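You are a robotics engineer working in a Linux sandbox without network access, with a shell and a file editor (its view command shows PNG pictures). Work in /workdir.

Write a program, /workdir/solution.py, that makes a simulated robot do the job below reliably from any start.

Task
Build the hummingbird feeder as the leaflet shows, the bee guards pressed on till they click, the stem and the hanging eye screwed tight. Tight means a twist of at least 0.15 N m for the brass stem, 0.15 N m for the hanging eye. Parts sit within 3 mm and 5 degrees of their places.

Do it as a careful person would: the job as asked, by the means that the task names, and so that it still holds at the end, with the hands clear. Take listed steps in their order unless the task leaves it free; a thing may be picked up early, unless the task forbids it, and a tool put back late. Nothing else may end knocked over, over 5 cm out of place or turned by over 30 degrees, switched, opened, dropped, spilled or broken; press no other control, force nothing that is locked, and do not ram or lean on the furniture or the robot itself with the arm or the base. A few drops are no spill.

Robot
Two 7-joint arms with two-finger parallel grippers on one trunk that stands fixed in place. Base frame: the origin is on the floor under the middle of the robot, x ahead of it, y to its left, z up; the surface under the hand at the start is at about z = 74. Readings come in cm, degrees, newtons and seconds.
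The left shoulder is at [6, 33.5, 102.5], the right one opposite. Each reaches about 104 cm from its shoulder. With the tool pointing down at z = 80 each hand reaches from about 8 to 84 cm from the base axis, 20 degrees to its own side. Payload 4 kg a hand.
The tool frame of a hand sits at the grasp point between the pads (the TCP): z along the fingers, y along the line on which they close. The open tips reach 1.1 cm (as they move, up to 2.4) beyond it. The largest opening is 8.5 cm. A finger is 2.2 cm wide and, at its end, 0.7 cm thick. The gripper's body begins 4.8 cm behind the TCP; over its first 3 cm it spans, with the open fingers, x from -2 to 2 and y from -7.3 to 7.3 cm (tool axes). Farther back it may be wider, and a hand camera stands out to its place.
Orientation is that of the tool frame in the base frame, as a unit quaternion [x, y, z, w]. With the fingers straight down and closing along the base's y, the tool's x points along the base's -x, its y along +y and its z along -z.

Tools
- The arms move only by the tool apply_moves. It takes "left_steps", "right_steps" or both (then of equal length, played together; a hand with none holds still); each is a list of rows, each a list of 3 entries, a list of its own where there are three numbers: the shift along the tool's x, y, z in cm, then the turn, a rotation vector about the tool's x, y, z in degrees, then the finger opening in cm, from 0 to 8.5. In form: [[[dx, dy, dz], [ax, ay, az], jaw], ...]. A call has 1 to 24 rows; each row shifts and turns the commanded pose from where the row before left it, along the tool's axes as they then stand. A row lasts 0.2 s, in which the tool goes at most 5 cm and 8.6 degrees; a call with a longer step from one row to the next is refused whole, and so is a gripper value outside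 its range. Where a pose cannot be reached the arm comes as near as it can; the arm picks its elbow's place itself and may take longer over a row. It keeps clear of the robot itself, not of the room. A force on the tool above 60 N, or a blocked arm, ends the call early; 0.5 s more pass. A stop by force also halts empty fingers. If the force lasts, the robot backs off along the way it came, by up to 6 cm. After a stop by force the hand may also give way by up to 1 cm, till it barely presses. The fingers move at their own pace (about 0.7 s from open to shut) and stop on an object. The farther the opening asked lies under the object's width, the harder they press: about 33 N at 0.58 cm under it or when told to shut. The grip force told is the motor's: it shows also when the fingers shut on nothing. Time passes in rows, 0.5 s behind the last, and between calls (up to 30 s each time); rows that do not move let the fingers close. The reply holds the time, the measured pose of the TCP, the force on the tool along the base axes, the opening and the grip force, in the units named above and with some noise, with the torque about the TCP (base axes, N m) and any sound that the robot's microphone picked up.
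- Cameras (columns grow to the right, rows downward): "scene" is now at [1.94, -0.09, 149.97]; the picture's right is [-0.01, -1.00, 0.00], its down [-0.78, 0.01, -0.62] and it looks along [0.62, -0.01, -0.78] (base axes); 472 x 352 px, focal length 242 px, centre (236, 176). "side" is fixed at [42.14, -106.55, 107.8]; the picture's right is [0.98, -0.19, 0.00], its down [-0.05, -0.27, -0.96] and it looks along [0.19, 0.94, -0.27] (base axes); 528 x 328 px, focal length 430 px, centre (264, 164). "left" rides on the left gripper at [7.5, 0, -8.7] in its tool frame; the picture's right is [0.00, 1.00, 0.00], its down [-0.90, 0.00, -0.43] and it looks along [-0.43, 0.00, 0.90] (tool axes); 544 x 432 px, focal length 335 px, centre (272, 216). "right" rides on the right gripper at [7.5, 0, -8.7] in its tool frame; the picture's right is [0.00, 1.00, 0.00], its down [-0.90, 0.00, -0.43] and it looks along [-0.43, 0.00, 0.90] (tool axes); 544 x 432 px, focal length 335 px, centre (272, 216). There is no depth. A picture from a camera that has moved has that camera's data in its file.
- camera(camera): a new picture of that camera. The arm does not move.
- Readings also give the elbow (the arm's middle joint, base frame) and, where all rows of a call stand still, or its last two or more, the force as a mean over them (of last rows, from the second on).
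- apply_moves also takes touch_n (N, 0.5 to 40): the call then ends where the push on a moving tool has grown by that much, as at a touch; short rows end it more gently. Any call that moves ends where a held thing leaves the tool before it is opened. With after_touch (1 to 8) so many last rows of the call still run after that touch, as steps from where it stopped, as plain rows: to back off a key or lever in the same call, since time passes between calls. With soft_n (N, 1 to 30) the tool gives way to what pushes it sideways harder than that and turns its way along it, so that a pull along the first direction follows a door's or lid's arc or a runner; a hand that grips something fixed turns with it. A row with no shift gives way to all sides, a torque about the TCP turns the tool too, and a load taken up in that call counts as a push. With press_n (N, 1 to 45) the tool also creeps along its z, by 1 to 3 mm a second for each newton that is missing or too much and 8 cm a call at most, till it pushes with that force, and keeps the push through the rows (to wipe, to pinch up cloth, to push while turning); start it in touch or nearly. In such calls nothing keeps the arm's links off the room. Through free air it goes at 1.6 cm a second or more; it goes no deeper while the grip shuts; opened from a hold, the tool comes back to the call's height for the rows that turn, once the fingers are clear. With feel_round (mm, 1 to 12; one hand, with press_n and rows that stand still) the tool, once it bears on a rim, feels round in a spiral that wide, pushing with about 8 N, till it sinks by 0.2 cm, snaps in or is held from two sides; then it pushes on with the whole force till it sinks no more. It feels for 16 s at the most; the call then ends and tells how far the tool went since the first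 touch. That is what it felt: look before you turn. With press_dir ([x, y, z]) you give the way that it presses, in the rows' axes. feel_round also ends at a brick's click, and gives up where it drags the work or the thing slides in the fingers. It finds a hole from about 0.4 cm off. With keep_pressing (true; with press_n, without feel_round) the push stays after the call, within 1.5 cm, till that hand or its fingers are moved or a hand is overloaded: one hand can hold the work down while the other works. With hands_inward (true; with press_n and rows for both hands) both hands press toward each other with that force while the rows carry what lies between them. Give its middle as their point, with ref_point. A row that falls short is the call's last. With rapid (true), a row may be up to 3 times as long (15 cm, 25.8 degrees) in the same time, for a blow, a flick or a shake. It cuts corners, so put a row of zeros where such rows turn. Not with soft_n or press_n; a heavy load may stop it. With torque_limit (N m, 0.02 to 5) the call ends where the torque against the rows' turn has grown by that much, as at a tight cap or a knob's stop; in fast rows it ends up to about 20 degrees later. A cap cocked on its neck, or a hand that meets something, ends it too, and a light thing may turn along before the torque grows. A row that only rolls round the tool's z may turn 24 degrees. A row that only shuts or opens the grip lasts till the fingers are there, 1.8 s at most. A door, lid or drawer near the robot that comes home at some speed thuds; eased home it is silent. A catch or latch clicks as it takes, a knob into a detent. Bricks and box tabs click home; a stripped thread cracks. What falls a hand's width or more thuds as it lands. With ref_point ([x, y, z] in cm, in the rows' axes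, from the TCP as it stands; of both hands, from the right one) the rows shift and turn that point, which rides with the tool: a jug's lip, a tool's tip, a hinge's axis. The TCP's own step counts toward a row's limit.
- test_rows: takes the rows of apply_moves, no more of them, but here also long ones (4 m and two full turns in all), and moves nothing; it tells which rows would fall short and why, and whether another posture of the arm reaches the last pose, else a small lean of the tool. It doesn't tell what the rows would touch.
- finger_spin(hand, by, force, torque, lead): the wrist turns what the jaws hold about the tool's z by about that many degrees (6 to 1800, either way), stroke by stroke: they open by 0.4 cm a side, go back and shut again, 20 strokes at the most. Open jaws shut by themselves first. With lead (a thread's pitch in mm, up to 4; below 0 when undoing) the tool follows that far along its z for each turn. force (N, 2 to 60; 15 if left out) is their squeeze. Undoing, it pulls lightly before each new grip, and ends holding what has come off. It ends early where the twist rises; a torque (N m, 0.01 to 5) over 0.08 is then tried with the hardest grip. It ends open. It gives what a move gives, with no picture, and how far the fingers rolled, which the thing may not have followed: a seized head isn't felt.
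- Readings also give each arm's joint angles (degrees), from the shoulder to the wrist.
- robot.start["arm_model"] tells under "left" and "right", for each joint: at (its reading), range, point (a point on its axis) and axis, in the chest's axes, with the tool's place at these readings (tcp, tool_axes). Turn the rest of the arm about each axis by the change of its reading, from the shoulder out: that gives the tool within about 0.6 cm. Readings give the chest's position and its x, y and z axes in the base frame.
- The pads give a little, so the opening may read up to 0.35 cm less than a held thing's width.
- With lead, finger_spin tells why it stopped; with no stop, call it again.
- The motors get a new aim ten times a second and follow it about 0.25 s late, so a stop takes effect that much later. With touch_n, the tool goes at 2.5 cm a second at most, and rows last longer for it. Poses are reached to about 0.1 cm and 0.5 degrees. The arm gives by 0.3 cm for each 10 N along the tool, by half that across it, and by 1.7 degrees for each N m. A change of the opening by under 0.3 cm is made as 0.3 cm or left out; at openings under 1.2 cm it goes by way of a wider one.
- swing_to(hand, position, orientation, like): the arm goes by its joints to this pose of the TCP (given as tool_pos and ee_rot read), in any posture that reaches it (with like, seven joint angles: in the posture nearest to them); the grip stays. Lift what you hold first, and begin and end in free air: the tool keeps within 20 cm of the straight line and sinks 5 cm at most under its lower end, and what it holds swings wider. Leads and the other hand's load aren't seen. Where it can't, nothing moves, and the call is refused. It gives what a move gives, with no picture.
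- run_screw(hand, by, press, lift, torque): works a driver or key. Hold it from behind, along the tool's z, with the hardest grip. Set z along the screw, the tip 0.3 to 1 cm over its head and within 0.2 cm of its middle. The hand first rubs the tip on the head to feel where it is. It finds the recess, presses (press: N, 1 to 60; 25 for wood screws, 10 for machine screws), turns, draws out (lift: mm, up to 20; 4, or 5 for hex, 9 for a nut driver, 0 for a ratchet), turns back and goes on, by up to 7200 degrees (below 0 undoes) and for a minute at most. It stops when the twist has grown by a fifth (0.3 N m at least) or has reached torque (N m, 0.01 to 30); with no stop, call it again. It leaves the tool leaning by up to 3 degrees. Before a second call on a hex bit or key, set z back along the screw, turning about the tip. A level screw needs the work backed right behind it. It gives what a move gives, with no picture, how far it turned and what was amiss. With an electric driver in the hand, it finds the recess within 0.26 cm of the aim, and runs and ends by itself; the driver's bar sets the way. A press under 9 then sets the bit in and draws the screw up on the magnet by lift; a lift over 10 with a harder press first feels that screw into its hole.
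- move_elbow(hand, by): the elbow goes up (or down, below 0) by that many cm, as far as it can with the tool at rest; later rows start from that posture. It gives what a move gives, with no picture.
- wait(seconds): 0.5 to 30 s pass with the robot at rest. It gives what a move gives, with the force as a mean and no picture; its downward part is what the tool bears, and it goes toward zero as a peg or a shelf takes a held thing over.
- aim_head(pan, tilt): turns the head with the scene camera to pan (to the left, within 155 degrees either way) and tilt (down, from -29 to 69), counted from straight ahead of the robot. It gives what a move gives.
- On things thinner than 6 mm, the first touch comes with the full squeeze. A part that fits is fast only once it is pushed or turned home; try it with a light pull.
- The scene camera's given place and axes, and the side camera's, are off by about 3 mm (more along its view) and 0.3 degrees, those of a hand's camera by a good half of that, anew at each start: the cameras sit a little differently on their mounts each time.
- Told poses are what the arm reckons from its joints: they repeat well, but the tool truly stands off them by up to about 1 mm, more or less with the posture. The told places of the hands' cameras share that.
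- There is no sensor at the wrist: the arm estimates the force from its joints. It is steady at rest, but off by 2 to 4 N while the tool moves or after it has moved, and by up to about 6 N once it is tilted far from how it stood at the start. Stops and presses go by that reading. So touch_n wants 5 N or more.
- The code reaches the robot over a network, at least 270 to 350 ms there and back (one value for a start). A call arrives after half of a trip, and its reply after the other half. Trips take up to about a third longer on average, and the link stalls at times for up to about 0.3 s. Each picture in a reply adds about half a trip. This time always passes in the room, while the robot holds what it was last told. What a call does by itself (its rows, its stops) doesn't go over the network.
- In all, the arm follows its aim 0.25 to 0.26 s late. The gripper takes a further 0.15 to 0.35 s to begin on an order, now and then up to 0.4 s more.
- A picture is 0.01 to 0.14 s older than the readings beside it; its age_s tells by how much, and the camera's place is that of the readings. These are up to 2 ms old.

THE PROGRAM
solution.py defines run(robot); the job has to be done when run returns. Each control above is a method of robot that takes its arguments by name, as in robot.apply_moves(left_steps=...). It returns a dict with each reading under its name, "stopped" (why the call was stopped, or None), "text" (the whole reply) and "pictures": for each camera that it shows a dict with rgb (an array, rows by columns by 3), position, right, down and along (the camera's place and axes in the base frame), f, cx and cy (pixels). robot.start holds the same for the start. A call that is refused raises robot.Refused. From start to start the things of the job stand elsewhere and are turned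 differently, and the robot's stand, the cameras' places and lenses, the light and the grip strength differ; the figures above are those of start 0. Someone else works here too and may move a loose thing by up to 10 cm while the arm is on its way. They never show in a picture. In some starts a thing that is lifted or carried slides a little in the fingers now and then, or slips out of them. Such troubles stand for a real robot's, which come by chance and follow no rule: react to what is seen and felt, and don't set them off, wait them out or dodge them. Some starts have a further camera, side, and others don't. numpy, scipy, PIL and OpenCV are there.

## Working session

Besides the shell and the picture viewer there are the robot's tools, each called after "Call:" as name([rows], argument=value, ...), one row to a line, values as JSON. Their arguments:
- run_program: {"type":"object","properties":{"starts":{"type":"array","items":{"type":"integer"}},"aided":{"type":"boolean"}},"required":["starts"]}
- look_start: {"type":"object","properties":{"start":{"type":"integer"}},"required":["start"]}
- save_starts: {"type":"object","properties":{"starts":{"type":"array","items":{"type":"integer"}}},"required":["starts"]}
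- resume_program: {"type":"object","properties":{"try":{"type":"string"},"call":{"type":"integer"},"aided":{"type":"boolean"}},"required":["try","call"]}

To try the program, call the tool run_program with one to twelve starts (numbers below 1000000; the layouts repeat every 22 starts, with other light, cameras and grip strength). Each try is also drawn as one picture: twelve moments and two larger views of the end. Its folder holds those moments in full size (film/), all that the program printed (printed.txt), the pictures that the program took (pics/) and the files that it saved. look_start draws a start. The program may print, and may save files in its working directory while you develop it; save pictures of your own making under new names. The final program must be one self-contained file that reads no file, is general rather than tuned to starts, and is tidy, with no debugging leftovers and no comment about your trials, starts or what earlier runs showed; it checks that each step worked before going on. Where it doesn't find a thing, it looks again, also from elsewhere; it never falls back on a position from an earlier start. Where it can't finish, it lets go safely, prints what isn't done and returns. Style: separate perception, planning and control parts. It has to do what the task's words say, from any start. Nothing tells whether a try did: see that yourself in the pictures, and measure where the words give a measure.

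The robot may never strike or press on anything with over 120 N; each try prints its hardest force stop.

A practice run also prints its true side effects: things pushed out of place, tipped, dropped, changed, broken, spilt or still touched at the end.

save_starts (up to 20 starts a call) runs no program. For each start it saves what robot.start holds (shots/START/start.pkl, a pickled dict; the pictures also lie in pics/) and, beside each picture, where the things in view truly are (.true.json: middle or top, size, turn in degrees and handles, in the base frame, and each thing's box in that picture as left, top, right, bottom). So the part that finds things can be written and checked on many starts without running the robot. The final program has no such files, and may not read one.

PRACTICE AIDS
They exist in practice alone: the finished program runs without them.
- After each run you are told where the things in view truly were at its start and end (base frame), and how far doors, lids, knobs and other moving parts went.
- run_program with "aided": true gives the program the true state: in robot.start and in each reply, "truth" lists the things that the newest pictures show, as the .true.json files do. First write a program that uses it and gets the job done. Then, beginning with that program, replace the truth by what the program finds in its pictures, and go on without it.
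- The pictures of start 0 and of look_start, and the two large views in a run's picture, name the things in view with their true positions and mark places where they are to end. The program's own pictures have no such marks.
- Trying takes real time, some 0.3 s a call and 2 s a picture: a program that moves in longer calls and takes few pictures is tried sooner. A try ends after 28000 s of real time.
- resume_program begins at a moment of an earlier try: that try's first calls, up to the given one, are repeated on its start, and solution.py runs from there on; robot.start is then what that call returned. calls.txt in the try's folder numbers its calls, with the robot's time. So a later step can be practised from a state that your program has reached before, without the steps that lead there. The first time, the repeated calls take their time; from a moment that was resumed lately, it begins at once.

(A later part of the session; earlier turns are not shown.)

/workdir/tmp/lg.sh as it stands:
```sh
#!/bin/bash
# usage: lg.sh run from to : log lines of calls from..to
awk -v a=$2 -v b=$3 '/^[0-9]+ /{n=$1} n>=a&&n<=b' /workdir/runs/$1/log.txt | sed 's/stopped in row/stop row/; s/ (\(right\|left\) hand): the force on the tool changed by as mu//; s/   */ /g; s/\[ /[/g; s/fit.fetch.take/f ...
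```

Call:
run_program(starts=[144,145,146,147,148,149,150,151,152,153,154,155], aided=true)

```text
start 144: the program ran to its end; ended at 1172 s after 462 calls; force stops 0; side effects: none; picture: runs/046_start144/film.png
truly, at the start (base frame, cm): nectar dish middle [70.1, -0.1, 77.2], turned 178.0 degrees; perch ring middle [56.7, 27.3, 74.8], turned -97.0 degrees; feeder cover middle [68.6, -24.7, 75.4], turned 177.0 degrees; flower middle [34.5, -17.6, 74.6], turned 94.0 degrees; flower middle [45.0, -50.1, 74.6], turned 6.0 degrees; flower middle [55.2, -35.7, 74.6], turned 148.0 degrees; flower middle [45.4, 0.1, 74.6], turned -125.0 degrees; flower middle [60.8, -42.0, 74.6], turned 18.0 degrees; ant moat middle [85.5, 44.5, 75.4], turned 10.0 degrees; bee guard middle [57.1, -10.9, 74.8], turned -20.0 degrees; bee guard middle [37.9, -24.3, 74.8], turned -34.0 degrees; bee guard middle [88.2, -29.2, 74.8], turned 95.0 degrees; bee guard middle [70.1, -37.4, 74.8], turned 121.0 degrees; bee guard middle [57.7, -48.5, 74.8], turned 133.0 degrees; brass stem middle [44.2, 43.5, 75.0], turned -12.0 degrees; hanging eye middle [73.1, 35.8, 74.8], turned -136.0 degrees
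truly, at the end (base frame, cm): nectar dish middle [49.8, 3.7, 77.2], turned 149.0 degrees; perch ring middle [49.8, 3.7, 76.3], turned -74.0 degrees; feeder cover middle [49.8, 3.8, 78.3], turned -154.0 degrees; flower middle [53.4, 7.3, 78.4], turned -177.0 degrees; flower middle [54.3, 1.4, 78.4], turned -89.0 degrees; flower middle [47.5, 8.3, 78.4], turned 46.0 degrees; flower middle [44.7, 3.0, 78.4], turned 96.0 degrees; flower middle [49.0, -1.2, 78.4], turned -80.0 degrees; ant moat middle [49.7, 3.7, 86.4], turned 153.0 degrees; bee guard middle [47.6, 8.3, 79.8], turned 175.0 degrees; bee guard middle [53.5, 7.3, 79.8], turned 146.0 degrees; bee guard middle [48.9, -1.3, 79.8], turned -1.0 degrees; bee guard middle [44.8, 3.0, 79.8], turned -20.0 degrees; bee guard middle [54.3, 1.4, 79.8], turned 7.0 degrees; brass stem middle [49.8, 3.7, 84.1], turned 144.0 degrees; hanging eye middle [49.8, 3.7, 90.4], turned -104.0 degrees
34 Trouble: the fingers missed the flower.
160 The brass stem took a twist of -0.09 N m.
166 The brass stem took a twist of 0.16 N m.
172 The brass stem took a twist of 0.20 N m.
440 The hanging eye took a twist of 0.28 N m.
445 The hanging eye took a twist of 0.00 N m.
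452 The hanging eye took a twist of 0.46 N m.
455 The feeder is built.
462 calls, 1172 s robot, 1754 s real

start 145: the program ran to its end; ended at 1147 s after 444 calls; force stops 0; side effects: none; picture: runs/046_start145/film.png
truly, at the start (base frame, cm): nectar dish middle [61.3, -7.8, 77.2], turned -15.0 degrees; perch ring middle [60.2, 14.9, 74.8], turned -92.0 degrees; feeder cover middle [65.3, -27.6, 75.4], turned -88.0 degrees; flower middle [37.4, -37.4, 74.6], turned 143.0 degrees; flower middle [73.2, -50.8, 74.6], turned 137.0 degrees; flower middle [73.5, -44.4, 74.6], turned -109.0 degrees; flower middle [49.6, -27.4, 74.6], turned -119.0 degrees; flower middle [81.8, -35.3, 74.6], turned 138.0 degrees; ant moat middle [64.2, 34.7, 75.4], turned -124.0 degrees; bee guard middle [78.4, -46.2, 74.8], turned -4.0 degrees; bee guard middle [48.7, -19.3, 74.8], turned 136.0 degrees; bee guard middle [62.7, -58.2, 74.8], turned -92.0 degrees; bee guard middle [62.2, -41.2, 74.8], turned -121.0 degrees; bee guard middle [89.5, -35.1, 74.8], turned 72.0 degrees; brass stem middle [79.4, 19.7, 75.0], turned 108.0 degrees; hanging eye middle [42.5, 27.7, 74.8], turned 119.0 degrees
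truly, at the end (base frame, cm): nectar dish middle [50.0, -2.2, 77.2], turned 67.0 degrees; perch ring middle [50.0, -2.1, 76.3], turned -77.0 degrees; feeder cover middle [50.0, -2.2, 78.3], turned 3.0 degrees; flower middle [50.3, -7.2, 78.4], turned 75.0 degrees; flower middle [46.9, 1.8, 78.4], turned 146.0 degrees; flower middle [45.3, -3.9, 78.4], turned -29.0 degrees; flower middle [54.9, -3.5, 78.4], turned -55.0 degrees; flower middle [52.8, 2.1, 78.4], turned -75.0 degrees; ant moat middle [50.0, -2.2, 86.4], turned -145.0 degrees; bee guard middle [45.3, -4.0, 79.8], turned 72.0 degrees; bee guard middle [50.3, -7.3, 79.8], turned -178.0 degrees; bee guard middle [46.9, 1.8, 79.8], turned -36.0 degrees; bee guard middle [55.0, -3.5, 79.8], turned -38.0 degrees; bee guard middle [52.9, 2.1, 79.8], turned 130.0 degrees; brass stem middle [50.0, -2.2, 84.1], turned -93.0 degrees; hanging eye middle [50.0, -2.2, 90.4], turned 126.0 degrees
34 Trouble: the fingers met something over the nectar dish.
150 The brass stem took a twist of 0.11 N m.
156 The brass stem took a twist of 0.08 N m.
162 The brass stem took a twist of 0.26 N m.
436 The hanging eye took a twist of 0.38 N m.
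439 The feeder is built.
444 calls, 1147 s robot, 1625 s real

start 146: the program ran to its end; ended at 1151 s after 443 calls; force stops 0; side effects: none; picture: runs/046_start146/film.png
truly, at the start (base frame, cm): nectar dish middle [69.9, 8.8, 77.2], turned 25.0 degrees; perch ring middle [49.0, 36.3, 74.8], turned -125.0 degrees; feeder cover middle [69.6, -12.5, 75.4], turned 95.0 degrees; flower middle [53.7, 11.5, 74.6], turned 132.0 degrees; flower middle [57.9, -29.8, 74.6], turned 88.0 degrees; flower middle [70.0, -35.3, 74.6], turned -150.0 degrees; flower middle [48.7, -8.7, 74.6], turned 77.0 degrees; flower middle [71.1, -28.6, 74.6], turned 139.0 degrees; ant moat middle [74.2, 31.4, 75.4], turned -75.0 degrees; bee guard middle [78.3, -39.1, 74.8], turned -169.0 degrees; bee guard middle [65.2, -28.9, 74.8], turned -54.0 degrees; bee guard middle [89.4, -23.3, 74.8], turned 123.0 degrees; bee guard middle [53.0, -5.9, 74.8], turned -96.0 degrees; bee guard middle [83.1, -24.7, 74.8], turned -116.0 degrees; brass stem middle [51.1, 59.7, 75.0], turned -154.0 degrees; hanging eye middle [64.8, 61.7, 74.8], turned 173.0 degrees
truly, at the end (base frame, cm): nectar dish middle [43.0, 2.0, 77.2], turned 26.0 degrees; perch ring middle [43.0, 2.1, 76.3], turned 0.0 degrees; feeder cover middle [42.9, 2.0, 78.3], turned 177.0 degrees; flower middle [39.7, -2.0, 78.4], turned -34.0 degrees; flower middle [43.1, 7.1, 78.4], turned -103.0 degrees; flower middle [47.8, 3.4, 78.4], turned 122.0 degrees; flower middle [38.1, 3.8, 78.4], turned -85.0 degrees; flower middle [45.7, -2.2, 78.4], turned 98.0 degrees; ant moat middle [42.9, 2.0, 86.4], turned 71.0 degrees; bee guard middle [47.8, 3.3, 79.8], turned 150.0 degrees; bee guard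 middle [43.1, 7.1, 79.8], turned -179.0 degrees; bee guard middle [45.7, -2.3, 79.8], turned 57.0 degrees; bee guard middle [38.1, 3.8, 79.8], turned 119.0 degrees; bee guard middle [39.7, -2.0, 79.8], turned -141.0 degrees; brass stem middle [43.0, 2.0, 84.1], turned -131.0 degrees; hanging eye middle [43.0, 2.0, 90.4], turned -60.0 degrees
155 The brass stem took a twist of 0.51 N m.
161 The brass stem took a twist of 0.01 N m.
435 The hanging eye took a twist of 0.35 N m.
438 The feeder is built.
443 calls, 1151 s robot, 1511 s real

start 147: the program ran to its end; ended at 1118 s after 438 calls; force stops 0; side effects: none; picture: runs/046_start147/film.png
truly, at the start (base frame, cm): nectar dish middle [55.4, -0.3, 77.2], turned -180.0 degrees; perch ring middle [59.2, 24.7, 74.8], turned 121.0 degrees; feeder cover middle [63.1, -20.6, 75.4], turned -81.0 degrees; flower middle [57.0, -48.9, 74.6], turned -96.0 degrees; flower middle [56.7, -36.7, 74.6], turned 53.0 degrees; flower middle [69.8, 1.4, 74.6], turned 171.0 degrees; flower middle [80.0, -47.2, 74.6], turned 135.0 degrees; flower middle [77.2, -27.6, 74.6], turned -62.0 degrees; ant moat middle [53.1, 49.1, 75.4], turned -115.0 degrees; bee guard middle [37.5, -18.0, 74.8], turned -164.0 degrees; bee guard middle [62.2, -50.2, 74.8], turned -148.0 degrees; bee guard middle [73.1, -33.6, 74.8], turned -131.0 degrees; bee guard middle [73.0, -40.4, 74.8], turned -25.0 degrees; bee guard middle [51.3, -19.2, 74.8], turned -179.0 degrees; brass stem middle [32.9, 28.0, 75.0], turned 122.0 degrees; hanging eye middle [77.2, 46.6, 74.8], turned -34.0 degrees
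truly, at the end (base frame, cm): nectar dish middle [51.2, 0.4, 77.2], turned 60.0 degrees; perch ring middle [51.2, 0.5, 76.3], turned -26.0 degrees; feeder cover middle [51.2, 0.3, 78.3], turned -177.0 degrees; flower middle [46.3, 1.7, 78.4], turned -81.0 degrees; flower middle [48.4, -3.9, 78.4], turned 180.0 degrees; flower middle [55.9, 2.1, 78.4], turned -137.0 degrees; flower middle [50.9, 5.4, 78.4], turned 66.0 degrees; flower middle [54.4, -3.7, 78.4], turned -35.0 degrees; ant moat middle [51.2, 0.4, 86.4], turned -160.0 degrees; bee guard middle [48.3, -4.0, 79.8], turned -168.0 degrees; bee guard middle [46.2, 1.7, 79.8], turned -57.0 degrees; bee guard middle [55.9, 2.1, 79.8], turned 2.0 degrees; bee guard middle [50.9, 5.4, 79.8], turned 4.0 degrees; bee guard middle [54.3, -3.7, 79.8], turned -141.0 degrees; brass stem middle [51.2, 0.4, 84.1], turned 43.0 degrees; hanging eye middle [51.2, 0.4, 90.4], turned 118.0 degrees
154 The brass stem took a twist of 0.27 N m.
160 The brass stem took a twist of 0.05 N m.
171 Trouble: the fingers missed the flower.
425 The hanging eye took a twist of 0.27 N m.
430 The hanging eye took a twist of 0.52 N m.
433 The feeder is built.
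438 calls, 1118 s robot, 1416 s real

start 148: the program ran to its end; ended at 1750 s after 713 calls; force stops 0; side effects: none; picture: runs/046_start148/film.png
truly, at the start (base frame, cm): nectar dish middle [62.9, 11.0, 77.2], turned 177.0 degrees; perch ring middle [66.8, 50.9, 74.8], turned 9.0 degrees; feeder cover middle [68.6, -8.6, 75.4], turned -101.0 degrees; flower middle [46.7, 13.5, 74.6], turned -78.0 degrees; flower middle [42.6, -10.0, 74.6], turned 116.0 degrees; flower middle [59.1, -32.3, 74.6], turned -73.0 degrees; flower middle [66.0, -30.8, 74.6], turned 110.0 degrees; flower middle [75.6, -27.0, 74.6], turned 0.0 degrees; ant moat middle [36.7, 49.2, 75.4], turned 166.0 degrees; bee guard middle [75.3, -36.9, 74.8], turned 131.0 degrees; bee guard middle [64.8, -35.4, 74.8], turned 131.0 degrees; bee guard middle [67.6, -20.5, 74.8], turned -72.0 degrees; bee guard middle [88.4, -17.6, 74.8], turned 60.0 degrees; bee guard middle [54.5, -32.1, 74.8], turned -53.0 degrees; brass stem middle [47.2, 27.1, 75.0], turned -101.0 degrees; hanging eye middle [48.9, 38.7, 74.8], turned 25.0 degrees
truly, at the end (base frame, cm): nectar dish middle [53.1, -1.5, 77.2], turned 42.0 degrees; perch ring middle [53.2, -1.7, 76.3], turned 155.0 degrees; feeder cover middle [53.1, -1.5, 78.3], turned 176.0 degrees; flower middle [53.4, 3.6, 78.4], turned -71.0 degrees; flower middle [55.7, -5.8, 78.4], turned 88.0 degrees; flower middle [49.7, -5.3, 78.4], turned -9.0 degrees; flower middle [58.0, -0.2, 78.4], turned 178.0 degrees; flower middle [48.3, 0.4, 78.4], turned 63.0 degrees; ant moat middle [36.7, 49.2, 75.4], turned 166.0 degrees; bee guard middle [48.6, -23.5, 74.8], turned -162.0 degrees; bee guard middle [58.0, -0.2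, 79.8], turned 170.0 degrees; bee guard middle [55.8, -5.8, 79.8], turned -65.0 degrees; bee guard middle [53.4, 3.6, 79.8], turned 30.0 degrees; bee guard middle [49.8, -5.4, 79.8], turned 17.0 degrees; brass stem middle [53.1, -1.5, 84.1], turned 83.0 degrees; hanging eye middle [48.9, 38.7, 74.8], turned 25.0 degrees
155 The brass stem took a twist of 0.22 N m.
161 The brass stem took a twist of 0.28 N m.
322 Trouble: the bee guard has slid in the fingers.
360 Trouble: the bee guard can't be got at.
381 Trouble: the bee guard can't be got at.
451 Trouble: the bee guard can't be got at.
470 Trouble: the bee guard can't be got at.
490 Trouble: the bee guard can't be got at.
510 Trouble: the bee guard can't be got at.
579 Trouble: the bee guard can't be got at.
601 Trouble: the bee guard can't be got at.
621 Trouble: the bee guard can't be got at.
642 Trouble: the bee guard can't be got at.
713 Trouble: the bee guard can't be got at.
713 Not done: bee guard 5 pressed on, the ant moat put on, the hanging eye screwed tight.
713 calls, 1750 s robot, 1979 s real

start 149: the program ran to its end; ended at 1106 s after 443 calls; force stops 0; side effects: none; picture: runs/046_start149/film.png
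truly, at the start (base frame, cm): nectar dish middle [69.2, 3.4, 77.2], turned -91.0 degrees; perch ring middle [60.7, 31.0, 74.8], turned 105.0 degrees; feeder cover middle [74.0, -18.0, 75.4], turned -90.0 degrees; flower middle [60.6, -8.7, 74.6], turned -38.0 degrees; flower middle [78.7, 15.4, 74.6], turned 160.0 degrees; flower middle [56.2, 8.3, 74.6], turned -75.0 degrees; flower middle [70.7, -35.3, 74.6], turned 1.0 degrees; flower middle [95.2, -27.7, 74.6], turned -20.0 degrees; ant moat middle [81.5, 33.5, 75.4], turned 48.0 degrees; bee guard middle [66.1, -7.4, 74.8], turned -44.0 degrees; bee guard middle [72.7, -43.7, 74.8], turned -138.0 degrees; bee guard middle [48.5, -14.6, 74.8], turned 153.0 degrees; bee guard middle [53.9, -26.1, 74.8], turned 23.0 degrees; bee guard middle [60.4, -26.4, 74.8], turned -77.0 degrees; brass stem middle [71.3, 52.0, 75.0], turned -170.0 degrees; hanging eye middle [59.6, 51.4, 74.8], turned -44.0 degrees
truly, at the end (base frame, cm): nectar dish middle [45.5, -1.6, 77.2], turned 95.0 degrees; perch ring middle [45.5, -1.5, 76.3], turned 19.0 degrees; feeder cover middle [45.5, -1.6, 78.3], turned -176.0 degrees; flower middle [40.6, -0.4, 78.4], turned 175.0 degrees; flower middle [48.8, -5.5, 78.4], turned -16.0 degrees; flower middle [42.9, -5.9, 78.4], turned 89.0 degrees; flower middle [45.1, 3.5, 78.4], turned -41.0 degrees; flower middle [50.2, 0.4, 78.4], turned 169.0 degrees; ant moat middle [45.5, -1.5, 86.4], turned 179.0 degrees; bee guard middle [42.8, -5.9, 79.8], turned -132.0 degrees; bee guard middle [50.2, 0.3, 79.8], turned 67.0 degrees; bee guard middle [40.5, -0.4, 79.8], turned -2.0 degrees; bee guard middle [45.1, 3.5, 79.8], turned -99.0 degrees; bee guard middle [48.8, -5.5, 79.8], turned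 161.0 degrees; brass stem middle [45.5, -1.6, 84.1], turned 58.0 degrees; hanging eye middle [45.5, -1.6, 90.4], turned -78.0 degrees
63 Trouble: the fingers missed the cover.
163 The brass stem took a twist of 0.37 N m.
169 The brass stem took a twist of 0.02 N m.
428 The hanging eye took a twist of 0.28 N m.
435 The hanging eye took a twist of 0.51 N m.
438 The feeder is built.
443 calls, 1106 s robot, 1642 s real

start 150: the program ran to its end; ended at 1148 s after 450 calls; force stops 0; side effects: none; picture: runs/046_start150/film.png
truly, at the start (base frame, cm): nectar dish middle [66.3, 10.9, 77.2], turned -113.0 degrees; perch ring middle [51.4, 36.3, 74.8], turned -85.0 degrees; feeder cover middle [69.0, -11.0, 75.4], turned -85.0 degrees; flower middle [45.2, 2.6, 74.6], turned 47.0 degrees; flower middle [83.9, -23.3, 74.6], turned -109.0 degrees; flower middle [44.6, -21.1, 74.6], turned 14.0 degrees; flower middle [56.2, -46.4, 74.6], turned 157.0 degrees; flower middle [46.6, -5.9, 74.6], turned 11.0 degrees; ant moat middle [75.3, 27.7, 75.4], turned -68.0 degrees; bee guard middle [65.5, -33.5, 74.8], turned 91.0 degrees; bee guard middle [54.2, -15.5, 74.8], turned 66.0 degrees; bee guard middle [44.7, -11.1, 74.8], turned -97.0 degrees; bee guard middle [66.2, -24.5, 74.8], turned 30.0 degrees; bee guard middle [47.3, -32.5, 74.8], turned -132.0 degrees; brass stem middle [80.0, 54.3, 75.0], turned 4.0 degrees; hanging eye middle [88.1, 35.3, 74.8], turned -34.0 degrees
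truly, at the end (base frame, cm): nectar dish middle [55.6, 4.3, 77.2], turned 86.0 degrees; perch ring middle [55.6, 4.2, 76.3], turned -157.0 degrees; feeder cover middle [55.6, 4.2, 78.3], turned 159.0 degrees; flower middle [60.6, 3.9, 78.4], turned -79.0 degrees; flower middle [51.3, 1.4, 78.4], turned -113.0 degrees; flower middle [51.6, 7.4, 78.4], turned -80.0 degrees; flower middle [56.8, -0.7, 78.4], turned 34.0 degrees; flower middle [57.4, 9.0, 78.4], turned -159.0 degrees; ant moat middle [55.6, 4.2, 86.4], turned 93.0 degrees; bee guard middle [56.9, -0.7, 79.8], turned 25.0 degrees; bee guard middle [51.6, 7.5, 79.8], turned -50.0 degrees; bee guard middle [57.4, 9.0, 79.8], turned 85.0 degrees; bee guard middle [51.3, 1.5, 79.8], turned -142.0 degrees; bee guard middle [60.7, 3.9, 79.8], turned 94.0 degrees; brass stem middle [55.6, 4.3, 84.1], turned -35.0 degrees; hanging eye middle [55.6, 4.3, 90.4], turned 145.0 degrees
159 The brass stem took a twist of 0.01 N m.
165 The brass stem took a twist of 0.29 N m.
441 The hanging eye took a twist of 0.35 N m.
444 The feeder is built.
450 calls, 1148 s robot, 1686 s real

start 151: the program ran to its end; ended at 1176 s after 465 calls; force stops 0; side effects: none; picture: runs/046_start151/film.png
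truly, at the start (base frame, cm): nectar dish middle [72.3, 13.1, 77.2], turned 74.0 degrees; perch ring middle [57.2, 43.1, 74.8], turned -179.0 degrees; feeder cover middle [46.0, -14.9, 75.4], turned -112.0 degrees; flower middle [76.9, -22.3, 74.6], turned -38.0 degrees; flower middle [55.9, 14.9, 74.6], turned 3.0 degrees; flower middle [71.2, -33.0, 74.6], turned -43.0 degrees; flower middle [57.3, 5.3, 74.6], turned -87.0 degrees; flower middle [61.9, -33.7, 74.6], turned -173.0 degrees; ant moat middle [88.0, 51.3, 75.4], turned -55.0 degrees; bee guard middle [71.4, -23.9, 74.8], turned 118.0 degrees; bee guard middle [64.3, -14.8, 74.8], turned 24.0 degrees; bee guard middle [43.7, 11.2, 74.8], turned -106.0 degrees; bee guard middle [56.0, -1.4, 74.8], turned 122.0 degrees; bee guard middle [74.1, -14.7, 74.8], turned -40.0 degrees; brass stem middle [59.3, 62.7, 75.0], turned -35.0 degrees; hanging eye middle [56.6, 26.4, 74.8], turned -161.0 degrees
truly, at the end (base frame, cm): nectar dish middle [41.6, 7.2, 77.2], turned -45.0 degrees; perch ring middle [41.6, 7.2, 76.3], turned 120.0 degrees; feeder cover middle [41.7, 7.3, 78.3], turned 177.0 degrees; flower middle [44.4, 3.0, 78.4], turned 144.0 degrees; flower middle [36.9, 9.1, 78.4], turned -126.0 degrees; flower middle [46.6, 8.5, 78.4], turned -142.0 degrees; flower middle [38.5, 3.4, 78.4], turned 128.0 degrees; flower middle [41.9, 12.3, 78.4], turned 139.0 degrees; ant moat middle [41.6, 7.3, 86.4], turned 19.0 degrees; bee guard middle [46.6, 8.6, 79.8], turned 52.0 degrees; bee guard middle [41.9, 12.4, 79.8], turned -154.0 degrees; bee guard middle [38.4, 3.3, 79.8], turned 104.0 degrees; bee guard middle [36.9, 9.1, 79.8], turned -78.0 degrees; bee guard middle [44.4, 3.0, 79.8], turned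 -151.0 degrees; brass stem middle [41.6, 7.2, 84.1], turned 77.0 degrees; hanging eye middle [41.6, 7.2, 90.4], turned -59.0 degrees
112 Trouble: the brass stem slipped out of the fingers.
180 The brass stem took a twist of 0.04 N m.
186 The brass stem took a twist of -0.07 N m.
192 The brass stem took a twist of 0.05 N m.
198 The brass stem took a twist of 0.23 N m.
457 The hanging eye took a twist of 0.39 N m.
460 The feeder is built.
465 calls, 1175 s robot, 1565 s real

start 152: the program ran to its end; ended at 1182 s after 482 calls; force stops 0; side effects: none; picture: runs/046_start152/film.png
truly, at the start (base frame, cm): nectar dish middle [46.0, -6.0, 77.2], turned 174.0 degrees; perch ring middle [51.1, 15.2, 74.8], turned 179.0 degrees; feeder cover middle [73.6, -22.0, 75.4], turned -84.0 degrees; flower middle [58.7, -29.4, 74.6], turned 46.0 degrees; flower middle [78.9, -49.1, 74.6], turned -99.0 degrees; flower middle [56.1, -44.8, 74.6], turned 50.0 degrees; flower middle [52.3, -34.1, 74.6], turned 108.0 degrees; flower middle [41.6, -27.3, 74.6], turned -145.0 degrees; ant moat middle [73.6, 1.8, 75.4], turned -111.0 degrees; bee guard middle [61.6, -41.7, 74.8], turned -161.0 degrees; bee guard middle [43.2, -49.6, 74.8], turned 20.0 degrees; bee guard middle [70.4, -39.1, 74.8], turned -98.0 degrees; bee guard middle [60.0, -5.3, 74.8], turned 11.0 degrees; bee guard middle [48.4, -56.7, 74.8], turned -152.0 degrees; brass stem middle [66.3, 31.7, 75.0], turned 8.0 degrees; hanging eye middle [57.9, 39.7, 74.8], turned -53.0 degrees
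truly, at the end (base frame, cm): nectar dish middle [48.1, -6.4, 77.2], turned -13.0 degrees; perch ring middle [48.1, -6.4, 76.3], turned 111.0 degrees; feeder cover middle [48.2, -6.5, 78.3], turned 137.0 degrees; flower middle [52.8, -8.6, 78.4], turned 98.0 degrees; flower middle [45.6, -2.0, 78.4], turned -151.0 degrees; flower middle [51.6, -2.7, 78.4], turned 99.0 degrees; flower middle [47.6, -11.5, 78.4], turned -128.0 degrees; flower middle [43.2, -7.5, 78.4], turned -96.0 degrees; ant moat middle [48.2, -6.3, 86.4], turned -131.0 degrees; bee guard middle [45.7, -2.0, 79.8], turned -130.0 degrees; bee guard middle [47.6, -11.5, 79.8], turned 51.0 degrees; bee guard middle [52.8, -8.6, 79.8], turned -51.0 degrees; bee guard middle [51.6, -2.7, 79.8], turned 34.0 degrees; bee guard middle [43.2, -7.4, 79.8], turned -41.0 degrees; brass stem middle [48.1, -6.4, 84.1], turned 12.0 degrees; hanging eye middle [48.1, -6.4, 90.4], turned 57.0 degrees
68 Trouble: the brass stem slipped out of the fingers.
81 Trouble: the brass stem slipped out of the fingers.
178 The brass stem took a twist of 0.34 N m.
184 The brass stem took a twist of 0.00 N m.
288 Trouble: the bee guard has slid in the fingers.
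469 The hanging eye took a twist of 0.22 N m.
474 The hanging eye took a twist of 0.38 N m.
477 The feeder is built.
482 calls, 1182 s robot, 1396 s real

start 153: the program ran to its end; ended at 1087 s after 428 calls; force stops 0; side effects: none; picture: runs/046_start153/film.png
truly, at the start (base frame, cm): nectar dish middle [63.0, 0.0, 77.2], turned -90.0 degrees; perch ring middle [41.6, 20.2, 74.8], turned 176.0 degrees; feeder cover middle [70.5, -20.6, 75.4], turned -141.0 degrees; flower middle [53.5, -22.5, 74.6], turned -35.0 degrees; flower middle [62.3, -35.1, 74.6], turned 5.0 degrees; flower middle [80.1, -4.2, 74.6], turned 81.0 degrees; flower middle [69.7, -41.0, 74.6], turned 108.0 degrees; flower middle [77.1, -45.1, 74.6], turned 66.0 degrees; ant moat middle [92.9, 35.3, 75.4], turned -134.0 degrees; bee guard middle [45.8, -16.7, 74.8], turned -107.0 degrees; bee guard middle [49.8, -34.2, 74.8], turned 175.0 degrees; bee guard middle [41.1, -16.4, 74.8], turned -76.0 degrees; bee guard middle [45.3, -34.8, 74.8], turned 35.0 degrees; bee guard middle [45.5, -20.3, 74.8], turned -125.0 degrees; brass stem middle [72.1, 46.9, 75.0], turned 83.0 degrees; hanging eye middle [54.0, 41.9, 74.8], turned -3.0 degrees
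truly, at the end (base frame, cm): nectar dish middle [50.9, -3.0, 77.2], turned -19.0 degrees; perch ring middle [50.8, -3.1, 76.3], turned -23.0 degrees; feeder cover middle [50.9, -3.1, 78.3], turned -58.0 degrees; flower middle [47.0, 0.2, 78.4], turned -178.0 degrees; flower middle [52.8, 1.7, 78.4], turned -104.0 degrees; flower middle [46.6, -5.8, 78.4], turned 63.0 degrees; flower middle [56.0, -3.4, 78.4], turned -42.0 degrees; flower middle [52.2, -8.0, 78.4], turned -137.0 degrees; ant moat middle [50.9, -3.0, 86.4], turned -38.0 degrees; bee guard middle [47.0, 0.2, 79.8], turned 120.0 degrees; bee guard middle [46.6, -5.8, 79.8], turned 115.0 degrees; bee guard middle [52.8, 1.6, 79.8], turned 116.0 degrees; bee guard middle [52.1, -8.0, 79.8], turned -128.0 degrees; bee guard middle [56.0, -3.5, 79.8], turned 134.0 degrees; brass stem middle [50.9, -3.0, 84.1], turned -97.0 degrees; hanging eye middle [50.9, -3.0, 90.4], turned -100.0 degrees
154 The brass stem took a twist of 0.22 N m.
160 The brass stem took a twist of -0.15 N m.
418 The hanging eye took a twist of 0.34 N m.
421 The feeder is built.
428 calls, 1087 s robot, 1368 s real

start 154: the program ran to its end; ended at 1139 s after 432 calls; force stops 0; side effects: none; picture: runs/046_start154/film.png
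truly, at the start (base frame, cm): nectar dish middle [68.1, -3.5, 77.2], turned 57.0 degrees; perch ring middle [65.4, 23.5, 74.8], turned -76.0 degrees; feeder cover middle [63.2, -29.7, 75.4], turned -166.0 degrees; flower middle [47.5, 9.9, 74.6], turned 104.0 degrees; flower middle [86.9, -34.9, 74.6], turned 130.0 degrees; flower middle [63.2, -57.0, 74.6], turned 154.0 degrees; flower middle [44.2, -8.5, 74.6], turned 125.0 degrees; flower middle [48.7, -30.1, 74.6], turned -152.0 degrees; ant moat middle [34.6, 16.3, 75.4], turned 140.0 degrees; bee guard middle [73.7, -46.7, 74.8], turned 88.0 degrees; bee guard middle [46.8, -52.6, 74.8], turned 72.0 degrees; bee guard middle [68.8, -46.7, 74.8], turned 77.0 degrees; bee guard middle [65.1, -42.8, 74.8], turned -21.0 degrees; bee guard middle [46.0, -42.7, 74.8], turned 141.0 degrees; brass stem middle [42.9, 18.3, 75.0], turned -52.0 degrees; hanging eye middle [43.8, 37.4, 74.8], turned -132.0 degrees
truly, at the end (base frame, cm): nectar dish middle [56.2, -3.1, 77.2], turned -67.0 degrees; perch ring middle [56.2, -3.2, 76.3], turned 107.0 degrees; feeder cover middle [56.2, -3.2, 78.3], turned 73.0 degrees; flower middle [61.1, -4.6, 78.4], turned -32.0 degrees; flower middle [51.4, -4.9, 78.4], turned 99.0 degrees; flower middle [56.4, -8.2, 78.4], turned 31.0 degrees; flower middle [59.1, 1.1, 78.4], turned -53.0 degrees; flower middle [53.1, 0.9, 78.4], turned 17.0 degrees; ant moat middle [56.1, -3.1, 86.4], turned 7.0 degrees; bee guard middle [61.1, -4.6, 79.8], turned -9.0 degrees; bee guard middle [56.3, -8.3, 79.8], turned -76.0 degrees; bee guard middle [51.4, -4.9, 79.8], turned -37.0 degrees; bee guard middle [53.1, 0.9, 79.8], turned -137.0 degrees; bee guard middle [59.1, 1.0, 79.8],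 turned 69.0 degrees; brass stem middle [56.2, -3.1, 84.1], turned 62.0 degrees; hanging eye middle [56.2, -3.1, 90.4], turned -33.0 degrees
139 The brass stem took a twist of 0.31 N m.
145 The brass stem took a twist of 0.11 N m.
233 Trouble: the bee guard has slid in the fingers.
423 The hanging eye took a twist of 0.32 N m.
426 The feeder is built.
432 calls, 1139 s robot, 1615 s real

start 155: the program ran to its end; ended at 1225 s after 491 calls; force stops 0; side effects: none; picture: runs/046_start155/film.png
truly, at the start (base frame, cm): nectar dish middle [63.4, 6.6, 77.2], turned -77.0 degrees; perch ring middle [70.0, 30.0, 74.8], turned -97.0 degrees; feeder cover middle [69.0, -18.0, 75.4], turned -90.0 degrees; flower middle [57.3, -23.4, 74.6], turned 139.0 degrees; flower middle [39.6, 3.3, 74.6], turned 135.0 degrees; flower middle [49.3, -42.2, 74.6], turned -46.0 degrees; flower middle [39.9, -18.0, 74.6], turned -134.0 degrees; flower middle [69.9, -6.3, 74.6], turned -13.0 degrees; ant moat middle [50.5, 47.0, 75.4], turned 167.0 degrees; bee guard middle [80.1, -31.1, 74.8], turned 164.0 degrees; bee guard middle [50.1, -19.4, 74.8], turned 135.0 degrees; bee guard middle [77.3, -1.7, 74.8], turned -175.0 degrees; bee guard middle [68.4, -32.9, 74.8], turned 33.0 degrees; bee guard middle [55.6, -33.8, 74.8], turned -96.0 degrees; brass stem middle [47.5, 22.9, 75.0], turned -9.0 degrees; hanging eye middle [75.8, 50.3, 74.8], turned 155.0 degrees
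truly, at the end (base frame, cm): nectar dish middle [54.2, -4.1, 77.2], turned 45.0 degrees; perch ring middle [54.2, -4.1, 76.3], turned 9.0 degrees; feeder cover middle [54.2, -4.0, 78.3], turned 77.0 degrees; flower middle [56.9, 0.3, 78.4], turned 14.0 degrees; flower middle [54.7, -9.1, 78.4], turned -114.0 degrees; flower middle [50.9, -0.2, 78.4], turned -163.0 degrees; flower middle [59.2, -5.2, 78.4], turned 21.0 degrees; flower middle [49.5, -6.0, 78.4], turned -152.0 degrees; ant moat middle [54.2, -4.1, 86.4], turned -58.0 degrees; bee guard middle [59.2, -5.2, 79.8], turned -33.0 degrees; bee guard middle [56.9, 0.3, 79.8], turned -22.0 degrees; bee guard middle [54.6, -9.1, 79.8], turned -28.0 degrees; bee guard middle [49.5, -6.0, 79.8], turned -85.0 degrees; bee guard middle [50.9, -0.1, 79.8], turned 130.0 degrees; brass stem middle [54.2, -4.1, 84.1], turned -42.0 degrees; hanging eye middle [54.2, -4.1, 90.4], turned -55.0 degrees
140 The brass stem took a twist of -0.03 N m.
146 The brass stem took a twist of -0.04 N m.
152 The brass stem took a twist of 0.08 N m.
158 The brass stem took a twist of 0.16 N m.
164 The brass stem took a twist of 0.03 N m.
170 The brass stem took a twist of 0.00 N m.
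171 Trouble: the brass stem isn't tight.
210 The brass stem took a twist of 0.37 N m.
216 The brass stem took a twist of 0.33 N m.
470 The hanging eye took a twist of 0.02 N m.
476 The hanging eye took a twist of 0.17 N m.
483 The hanging eye took a twist of 0.36 N m.
486 The feeder is built.
491 calls, 1225 s robot, 1937 s real
```

```bash
cd /workdir; bash tmp/lg.sh 046_start148 312 384 230 | grep -v "centre_on_brass\|follow (\|shows (\|find_ports"
```

```text
312 install.press_home.feel 773s r 23 [48.41 1.92 83.05] y-75 l0.3 w 0.0 F [-2 -1 4] M 0.0 q [20 50 -36 81 32 59 42] heard: snap | stop row 19
313 install.press_home.rise.move 774s r 1 [48.39 1.78 86.97] y-75 l0.2 w 0.0 F [1 0 1] M 0.08 q [20 47 -37 79 30 64 44] 
 plan_grasp (0.2) guard right fit 1.6 [75.4 -36.98 76.84] y-135 l0
314 install.put_on.fetch.take.travel.move 779s r 21 [75.41 -37.06 84.39] y-135 l0.1 w 3.2 F [-2 -2 1] M -0.03 q [-8 68 -22 31 20 83 42] 
315 install.put_on.fetch.take.sight.look shot 84
 sight (0.1) guard [75.12 -37.1 74.78] t0 q1.14 true [75.3, -36.9, 74.8] yaw 131.0 err [-0.18 -0.2 ]
 plan_grasp (0.1) guard right fit 0.3 [75.12 -37.1 76.84] y-135 l0
316 install.put_on.fetch.take.pinch.travel.move 782s r 7 [75.17 -37.12 79.4 ] y-135 l0.1 w 3.2 F [1 -2 2] M 0.12 q [-9 69 -21 36 20 77 41] 
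317 install.put_on.fetch.take.pinch.feel 784s r 5 [75.2 -37.1 76.84] y-135 l0.1 w 3.2 F [1 -1 4] M -0.08 q [-9 71 -21 37 20 74 41] 
318 install.put_on.fetch.take.pinch.grip 786s r 2 [75.21 -37.08 76.89] y-135 l0.1 w 1.58 F [1 -1 4] M -0.08 q [-9 71 -21 38 20 74 41] 
319 install.put_on.fetch.take.pinch.look shot 85
 measure_held (0.0) shift [-0.06 0.01 0. ] guard [75.09 -37.12 74.78] t0 q1.00 true [75.3, -37.0, 74.8] yaw 131.0 err [-0.21 -0.12]
 plan_seating (0.0) [43.2 -1.23 81.88] y-59 l0 port 3
 plan_seating (0.0) [43.2 -1.23 81.88] y-59 l0 port 3
320 install.put_on.line_up.travel.move 793s r 24 [40.65 -2.7 86.93] y-59 l0.4 w 1.48 F [1 -1 2] M 0.09 q [14 40 -43 97 32 56 52] 
321 install.put_on.line_up.travel.move 794s r 2 [40.66 -2.81 85.08] y-59 l0.4 w 1.48 F [0 -1 3] M 0.02 q [15 41 -42 99 33 54 51] 
322 install.put_on.line_up.check_load.look shot 86
 measure_held (0.0) None
>>> Trouble: the bee guard has slid in the fingers.
 plan_put_down (0.1) [49. -25.03 76.88] y-95 l0
323 recover.free_hand.put_down.travel.move 798s r 14 [49. -24.94 78.26] y-95 l0.1 w 1.48 F [1 -1 2] M 0.01 q [-9 43 -30 107 32 39 45] 
324 recover.free_hand.put_down.feel 802s r 12 [49.05 -25.02 76.58] y-95 l0.1 w 1.48 F [-2 -2 3] M -0.04 q [-8 45 -28 107 34 37 44] 
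325 recover.free_hand.put_down.let_go.grip 803s r 2 [49.05 -25.01 76.58] y-95 l0.1 w 3.2 F [-2 -2 3] M -0.03 q [-8 45 -28 107 34 37 44] 
326 recover.free_hand.put_down.rise.move 805s r 1 [49.01 -25.04 79.56] y-95 l0.1 w 3.24 F [-1 -1 1] M -0.06 q [-10 42 -31 106 31 41 46] 
327 recover.look_over.travel.move 808s r 9 [49.25 -24.47 96. ] y-120 l0.4 w 8.53 F [0 -2 -1] M 0.0 q [-11 26 -32 94 15 64 35] 
328 recover.look_over.look shot 87
329 recover.find_feeder.look_over.travel.move 811s r 11 [47.89 -1.6 99.96] y-90 l0.2 w 8.53 F [-1 -3 1] M -0.2 q [16 37 -39 72 23 80 36] 
330 recover.find_feeder.look_over.look shot 88
 plan_grasp (0.2) guard right fit 1.5 [49.23 -24.86 76.84] y-105 l0
331 install.put_on.fetch.take.travel.move 816s r 12 [49.24 -24.8 84.33] y-105 l0.2 w 3.24 F [-1 -1 0] M 0.05 q [-11 37 -33 103 26 48 41] 
332 install.put_on.fetch.take.sight.look shot 89
 sight (0.1) guard [49.27 -24.92 74.81] t90 q0.63 true [49.7, -24.7, 74.9] yaw 30.0 tilt 134 err [-0.43 -0.22]
 plan_grasp (0.1) guard right bring 13.5 [49.26 -24.92 76.59] y-178 l0
333 install.put_on.fetch.take.pinch.travel.move 820s r 15 [49.41 -24.78 79.04] y-178 l0.3 w 2.92 F [1 0 2] M 0.09 q [4 39 -10 106 10 36 -17] 
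334 install.put_on.fetch.take.pinch.settle.move 821s r 1 [49.31 -24.92 79.04] y-178 l0.2 w 2.92 F [1 0 2] M 0.04 q [4 39 -10 106 10 36 -17] 
335 install.put_on.fetch.take.pinch.feel 823s r 5 [49.3 -24.84 76.54] y-178 l0.3 w 2.92 F [-3 0 4] M 0.16 q [4 42 -9 107 11 32 -18] 
336 install.put_on.fetch.take.pinch.grip 825s r 2 [49.3 -24.84 76.55] y-178 l0.3 w 1.55 F [-3 0 4] M 0.16 q [4 42 -9 107 11 32 -18] 
337 install.put_on.fetch.take.pinch.look shot 90
 measure_held (0.0) shift [-0.14 -0. 0. ] guard [49.13 -24.85 74.81] t90 q1.00 true [49.7, -24.8, 75.1] yaw 16.0 tilt 140 err [-0.57 -0.05]
 plan_put_down (0.2) [49.05 -25.03 76.56] y-98 l0
338 install.put_on.fetch.put_down.travel.move 830s r 16 [49.14 -24.97 78.07] y-98 l0.3 w 1.55 F [-1 -1 2] M -0.03 q [-10 44 -31 107 34 39 41] 
339 install.put_on.fetch.put_down.feel 833s r 12 [49.16 -24.96 76.46] y-98 l0.3 w 1.55 F [1 -2 8] M -0.04 q [-9 45 -29 107 35 37 40] 
340 install.put_on.fetch.put_down.let_go.grip 834s r 2 [49.24 -24.95 76.38] y-98 l0.2 w 2.95 F [0 1 4] M -0.02 q [-9 45 -29 107 35 37 40] 
341 install.put_on.fetch.put_down.rise.move 836s r 1 [48.99 -24.97 79.23] y-97 l0.3 w 2.95 F [0 -1 0] M -0.05 q [-10 42 -32 106 33 41 42] 
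 plan_grasp (0.1) guard right raise 2.5 [48.97 -26.03 76.66] y82 l45
342 install.put_on.fetch.take.travel.move 841s r 24 [48.6 -28.99 81.73] y123 l34.5 w 2.95 F [1 -1 -1] M -0.02 q [-37 44 -27 110 -27 37 -18] 
343 install.put_on.fetch.take.travel.move 844s r 8 [48.39 -30.26 82.41] y82 l45.0 w 2.95 F [0 0 1] M 0.08 q [-39 47 -20 108 -40 48 -41] 
344 install.put_on.fetch.take.sight.look shot 91
345 install.put_on.fetch.take.sight.look_over.travel.move 849s r 16 [47.81 -24.15 87.76] y150 l0.3 w 8.53 F [-1 -1 0] M 0.01 q [6 28 -9 104 6 48 -47] 
346 install.put_on.fetch.take.sight.look_over.look shot 92
 sight (0.4) guard [48.99 -24.98 74.78] t180 q0.70 true [49.3, -24.7, 74.9] yaw 100.0 tilt 134 err [-0.31 -0.28]
 plan_grasp (0.1) guard right raise 1.6 [48.99 -26.02 76.66] y90 l45
347 install.put_on.fetch.take.pinch.travel.move 853s r 15 [49.12 -26.05 79.16] y90 l45.0 w 2.95 F [-1 -1 1] M -0.12 q [-33 53 -21 104 -36 47 -42] 
348 install.put_on.fetch.take.pinch.settle.move 854s r 1 [49.03 -26.06 79.18] y90 l44.9 w 2.95 F [-1 0 2] M 0.0 q [-33 53 -21 104 -37 47 -42] 
349 install.put_on.fetch.take.pinch.feel 856s r 5 [49.01 -26.02 76.62] y90 l45.0 w 2.95 F [-2 1 2] M -0.2 q [-33 56 -21 104 -37 44 -40] 
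350 install.put_on.fetch.take.pinch.grip 858s r 2 [49.01 -26.02 76.64] y90 l45.0 w 1.55 F [-3 2 2] M -0.25 q [-33 56 -21 104 -37 44 -40] 
351 install.put_on.fetch.take.pinch.look shot 93
 measure_held (0.0) None
 plan_put_down (0.2) [48.28 -23.2 76.61] y110 l45
352 install.put_on.fetch.put_down.travel.move 863s r 17 [48.36 -23.23 78.09] y110 l45.0 w 1.55 F [2 -2 3] M -0.06 q [70 61 46 105 6 40 -112] 
353 install.put_on.fetch.put_down.feel 866s r 12 [48.42 -23.18 76.48] y110 l45.0 w 1.55 F [3 0 6] M -0.36 q [69 63 45 104 5 39 -113] 
354 install.put_on.fetch.put_down.let_go.grip 868s r 2 [48.34 -23.17 76.45] y110 l45.0 w 3.02 F [4 -1 5] M -0.29 q [69 63 45 104 5 39 -113] 
355 install.put_on.fetch.put_down.rise.move 869s r 1 [48.32 -23.18 80.16] y110 l44.8 w 3.02 F [2 0 1] M -0.23 q [70 58 47 105 6 42 -111] 
 plan_grasp (0.1) guard right raise 3.4 [49.26 -25.3 76.66] y110 l45
356 install.put_on.fetch.take.travel.move 874s r 17 [50.73 -29.34 82.44] y110 l44.6 w 3.02 F [-1 -1 3] M -0.22 q [-20 53 -4 85 -32 75 -35] 
357 install.put_on.fetch.take.sight.look shot 94
358 install.put_on.fetch.take.sight.look_over.travel.move 878s r 13 [47.73 -24.14 87.88] y150 l0.1 w 8.53 F [0 -1 0] M 0.17 q [14 27 3 105 -2 48 -40] 
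359 install.put_on.fetch.take.sight.look_over.look shot 95
 sight (0.4) guard [48.43 -23.53 74.81] t90 q0.87 true [48.6, -23.5, 74.8] yaw -162.0 tilt 90 err [-0.17 -0.03]
 plan_grasp (0.0) guard None
 plan_grasp (0.0) guard None
360 install.put_on.fetch.take.plan_take.park.travel.move 884s r 21 [48.11 -46.08 97.97] y-90 l0.3 w 8.53 F [-1 0 1] M 0.01 q [-34 24 -25 92 11 67 98] 
 plan_grasp (0.0) guard None
 plan_grasp (0.7) guard None
>>> Trouble: the bee guard can't be got at.
361 recover.look_over.travel.move 886s r 3 [48.17 -45.5 96. ] y-90 l0.1 w 8.53 F [-1 0 4] M 0.1 q [-34 25 -24 94 11 64 96] 
362 recover.look_over.look shot 96
363 recover.find_feeder.look_over.travel.move 891s r 15 [46.53 -2.46 100.05] y-30 l0.2 w 8.53 F [1 -1 1] M 0.0 q [14 35 -41 75 23 78 95] 
364 recover.find_feeder.look_over.look shot 97
 plan_push (0.6) left [39.47 -11.64 77.2 ] y45 l0 [2.83 2.83 0. ]
365 recover.push_feeder.use.park.travel.move 896s r 15 [48.11 -46.03 97.98] y-90 l0.1 w 8.53 F [0 0 1] M -0.03 q [-34 23 -24 92 10 67 98] 
366 recover.push_feeder.travel.move 902s l 24 [39.64 -11.7 81.29] y45 l0.4 w 8.5 F [0 1 1] M 0.13 q [33 54 -39 79 36 60 56] 
367 recover.push_feeder.feel 906s l 16 [39.69 -11.74 77.3 ] y45 l0.4 w 8.5 F [0 2 0] M 0.08 q [34 57 -37 80 38 55 55] 
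368 recover.push_feeder.feel 911s l 22 [43.37 -7.99 77.29] y45 l0.4 w 8.53 F [-2 -1 0] M 0.1 q [28 57 -37 82 38 55 60] 
369 recover.push_feeder.move 913s l 6 [42.62 -8.69 83.34] y45 l0.4 w 8.5 F [0 -1 -3] M -0.13 q [28 52 -40 80 35 61 61] 
370 recover.push_feeder.find_feeder.look_over.travel.move 916s l 10 [50.09 -1.97 99.99] y60 l0.0 w 8.5 F [1 1 -2] M -0.15 q [20 43 -42 62 27 84 64] 
371 recover.push_feeder.find_feeder.look_over.look shot 98
372 install.retrieve.look_round.look_over.travel.move 920s l 7 [47.78 -5.63 95.23] y60 l14.9 w 8.5 F [1 1 1] M 0.08 q [36 48 -34 60 37 88 53] 
373 install.retrieve.look_round.look_over.look shot 99
374 install.retrieve.look_round.look_over.travel.move 926s l 24 [56.06 2.49 95.26] y-150 l14.8 w 8.5 F [1 1 -2] M -0.04 q [21 50 -11 49 -4 89 -58] 
375 install.retrieve.look_round.look_over.look shot 100
376 install.retrieve.look_round.look_over.travel.move 930s l 13 [50.74 5.74 95.24] y-90 l14.9 w 8.5 F [2 2 0] M -0.07 q [24 29 1 88 -17 58 -105] 
377 install.retrieve.look_round.look_over.look shot 101
378 install.retrieve.look_round.look_over.travel.move 936s l 24 [47.52 2.6 95.25] y129 l10.8 w 8.5 F [0 1 0] M -0.07 q [16 28 -29 92 17 53 2] 
379 install.retrieve.look_round.look_over.travel.move 941s l 20 [44.54 -0.22 95.22] y-0 l15.1 w 8.5 F [0 0 -1] M 0.04 q [13 36 -55 93 48 65 98] 
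380 install.retrieve.look_round.look_over.look shot 102
 find_stray (0.4) None
 plan_grasp (0.0) guard None
381 install.put_on.fetch.take.plan_take.park.travel.move 947s l 17 [48.09 46.04 97.95] y90 l0.3 w 8.5 F [2 0 0] M 0.08 q [-45 27 -41 91 19 69 90] 
 plan_grasp (0.0) guard None
 plan_grasp (0.7) guard None
>>> Trouble: the bee guard can't be got at.
382 recover.look_over.travel.move 950s l 3 [48.17 45.47 96. ] y90 l0.1 w 8.5 F [3 3 1] M 0.08 q [-44 28 -41 94 20 66 88] 
383 recover.look_over.look shot 103
384 recover.find_feeder.look_over.travel.move 954s l 16 [49.13 -1.21 100.2 ] y30 l0.1 w 8.5 F [2 2 -1] M -0.07 q [15 44 -52 64 33 86 90] 
```

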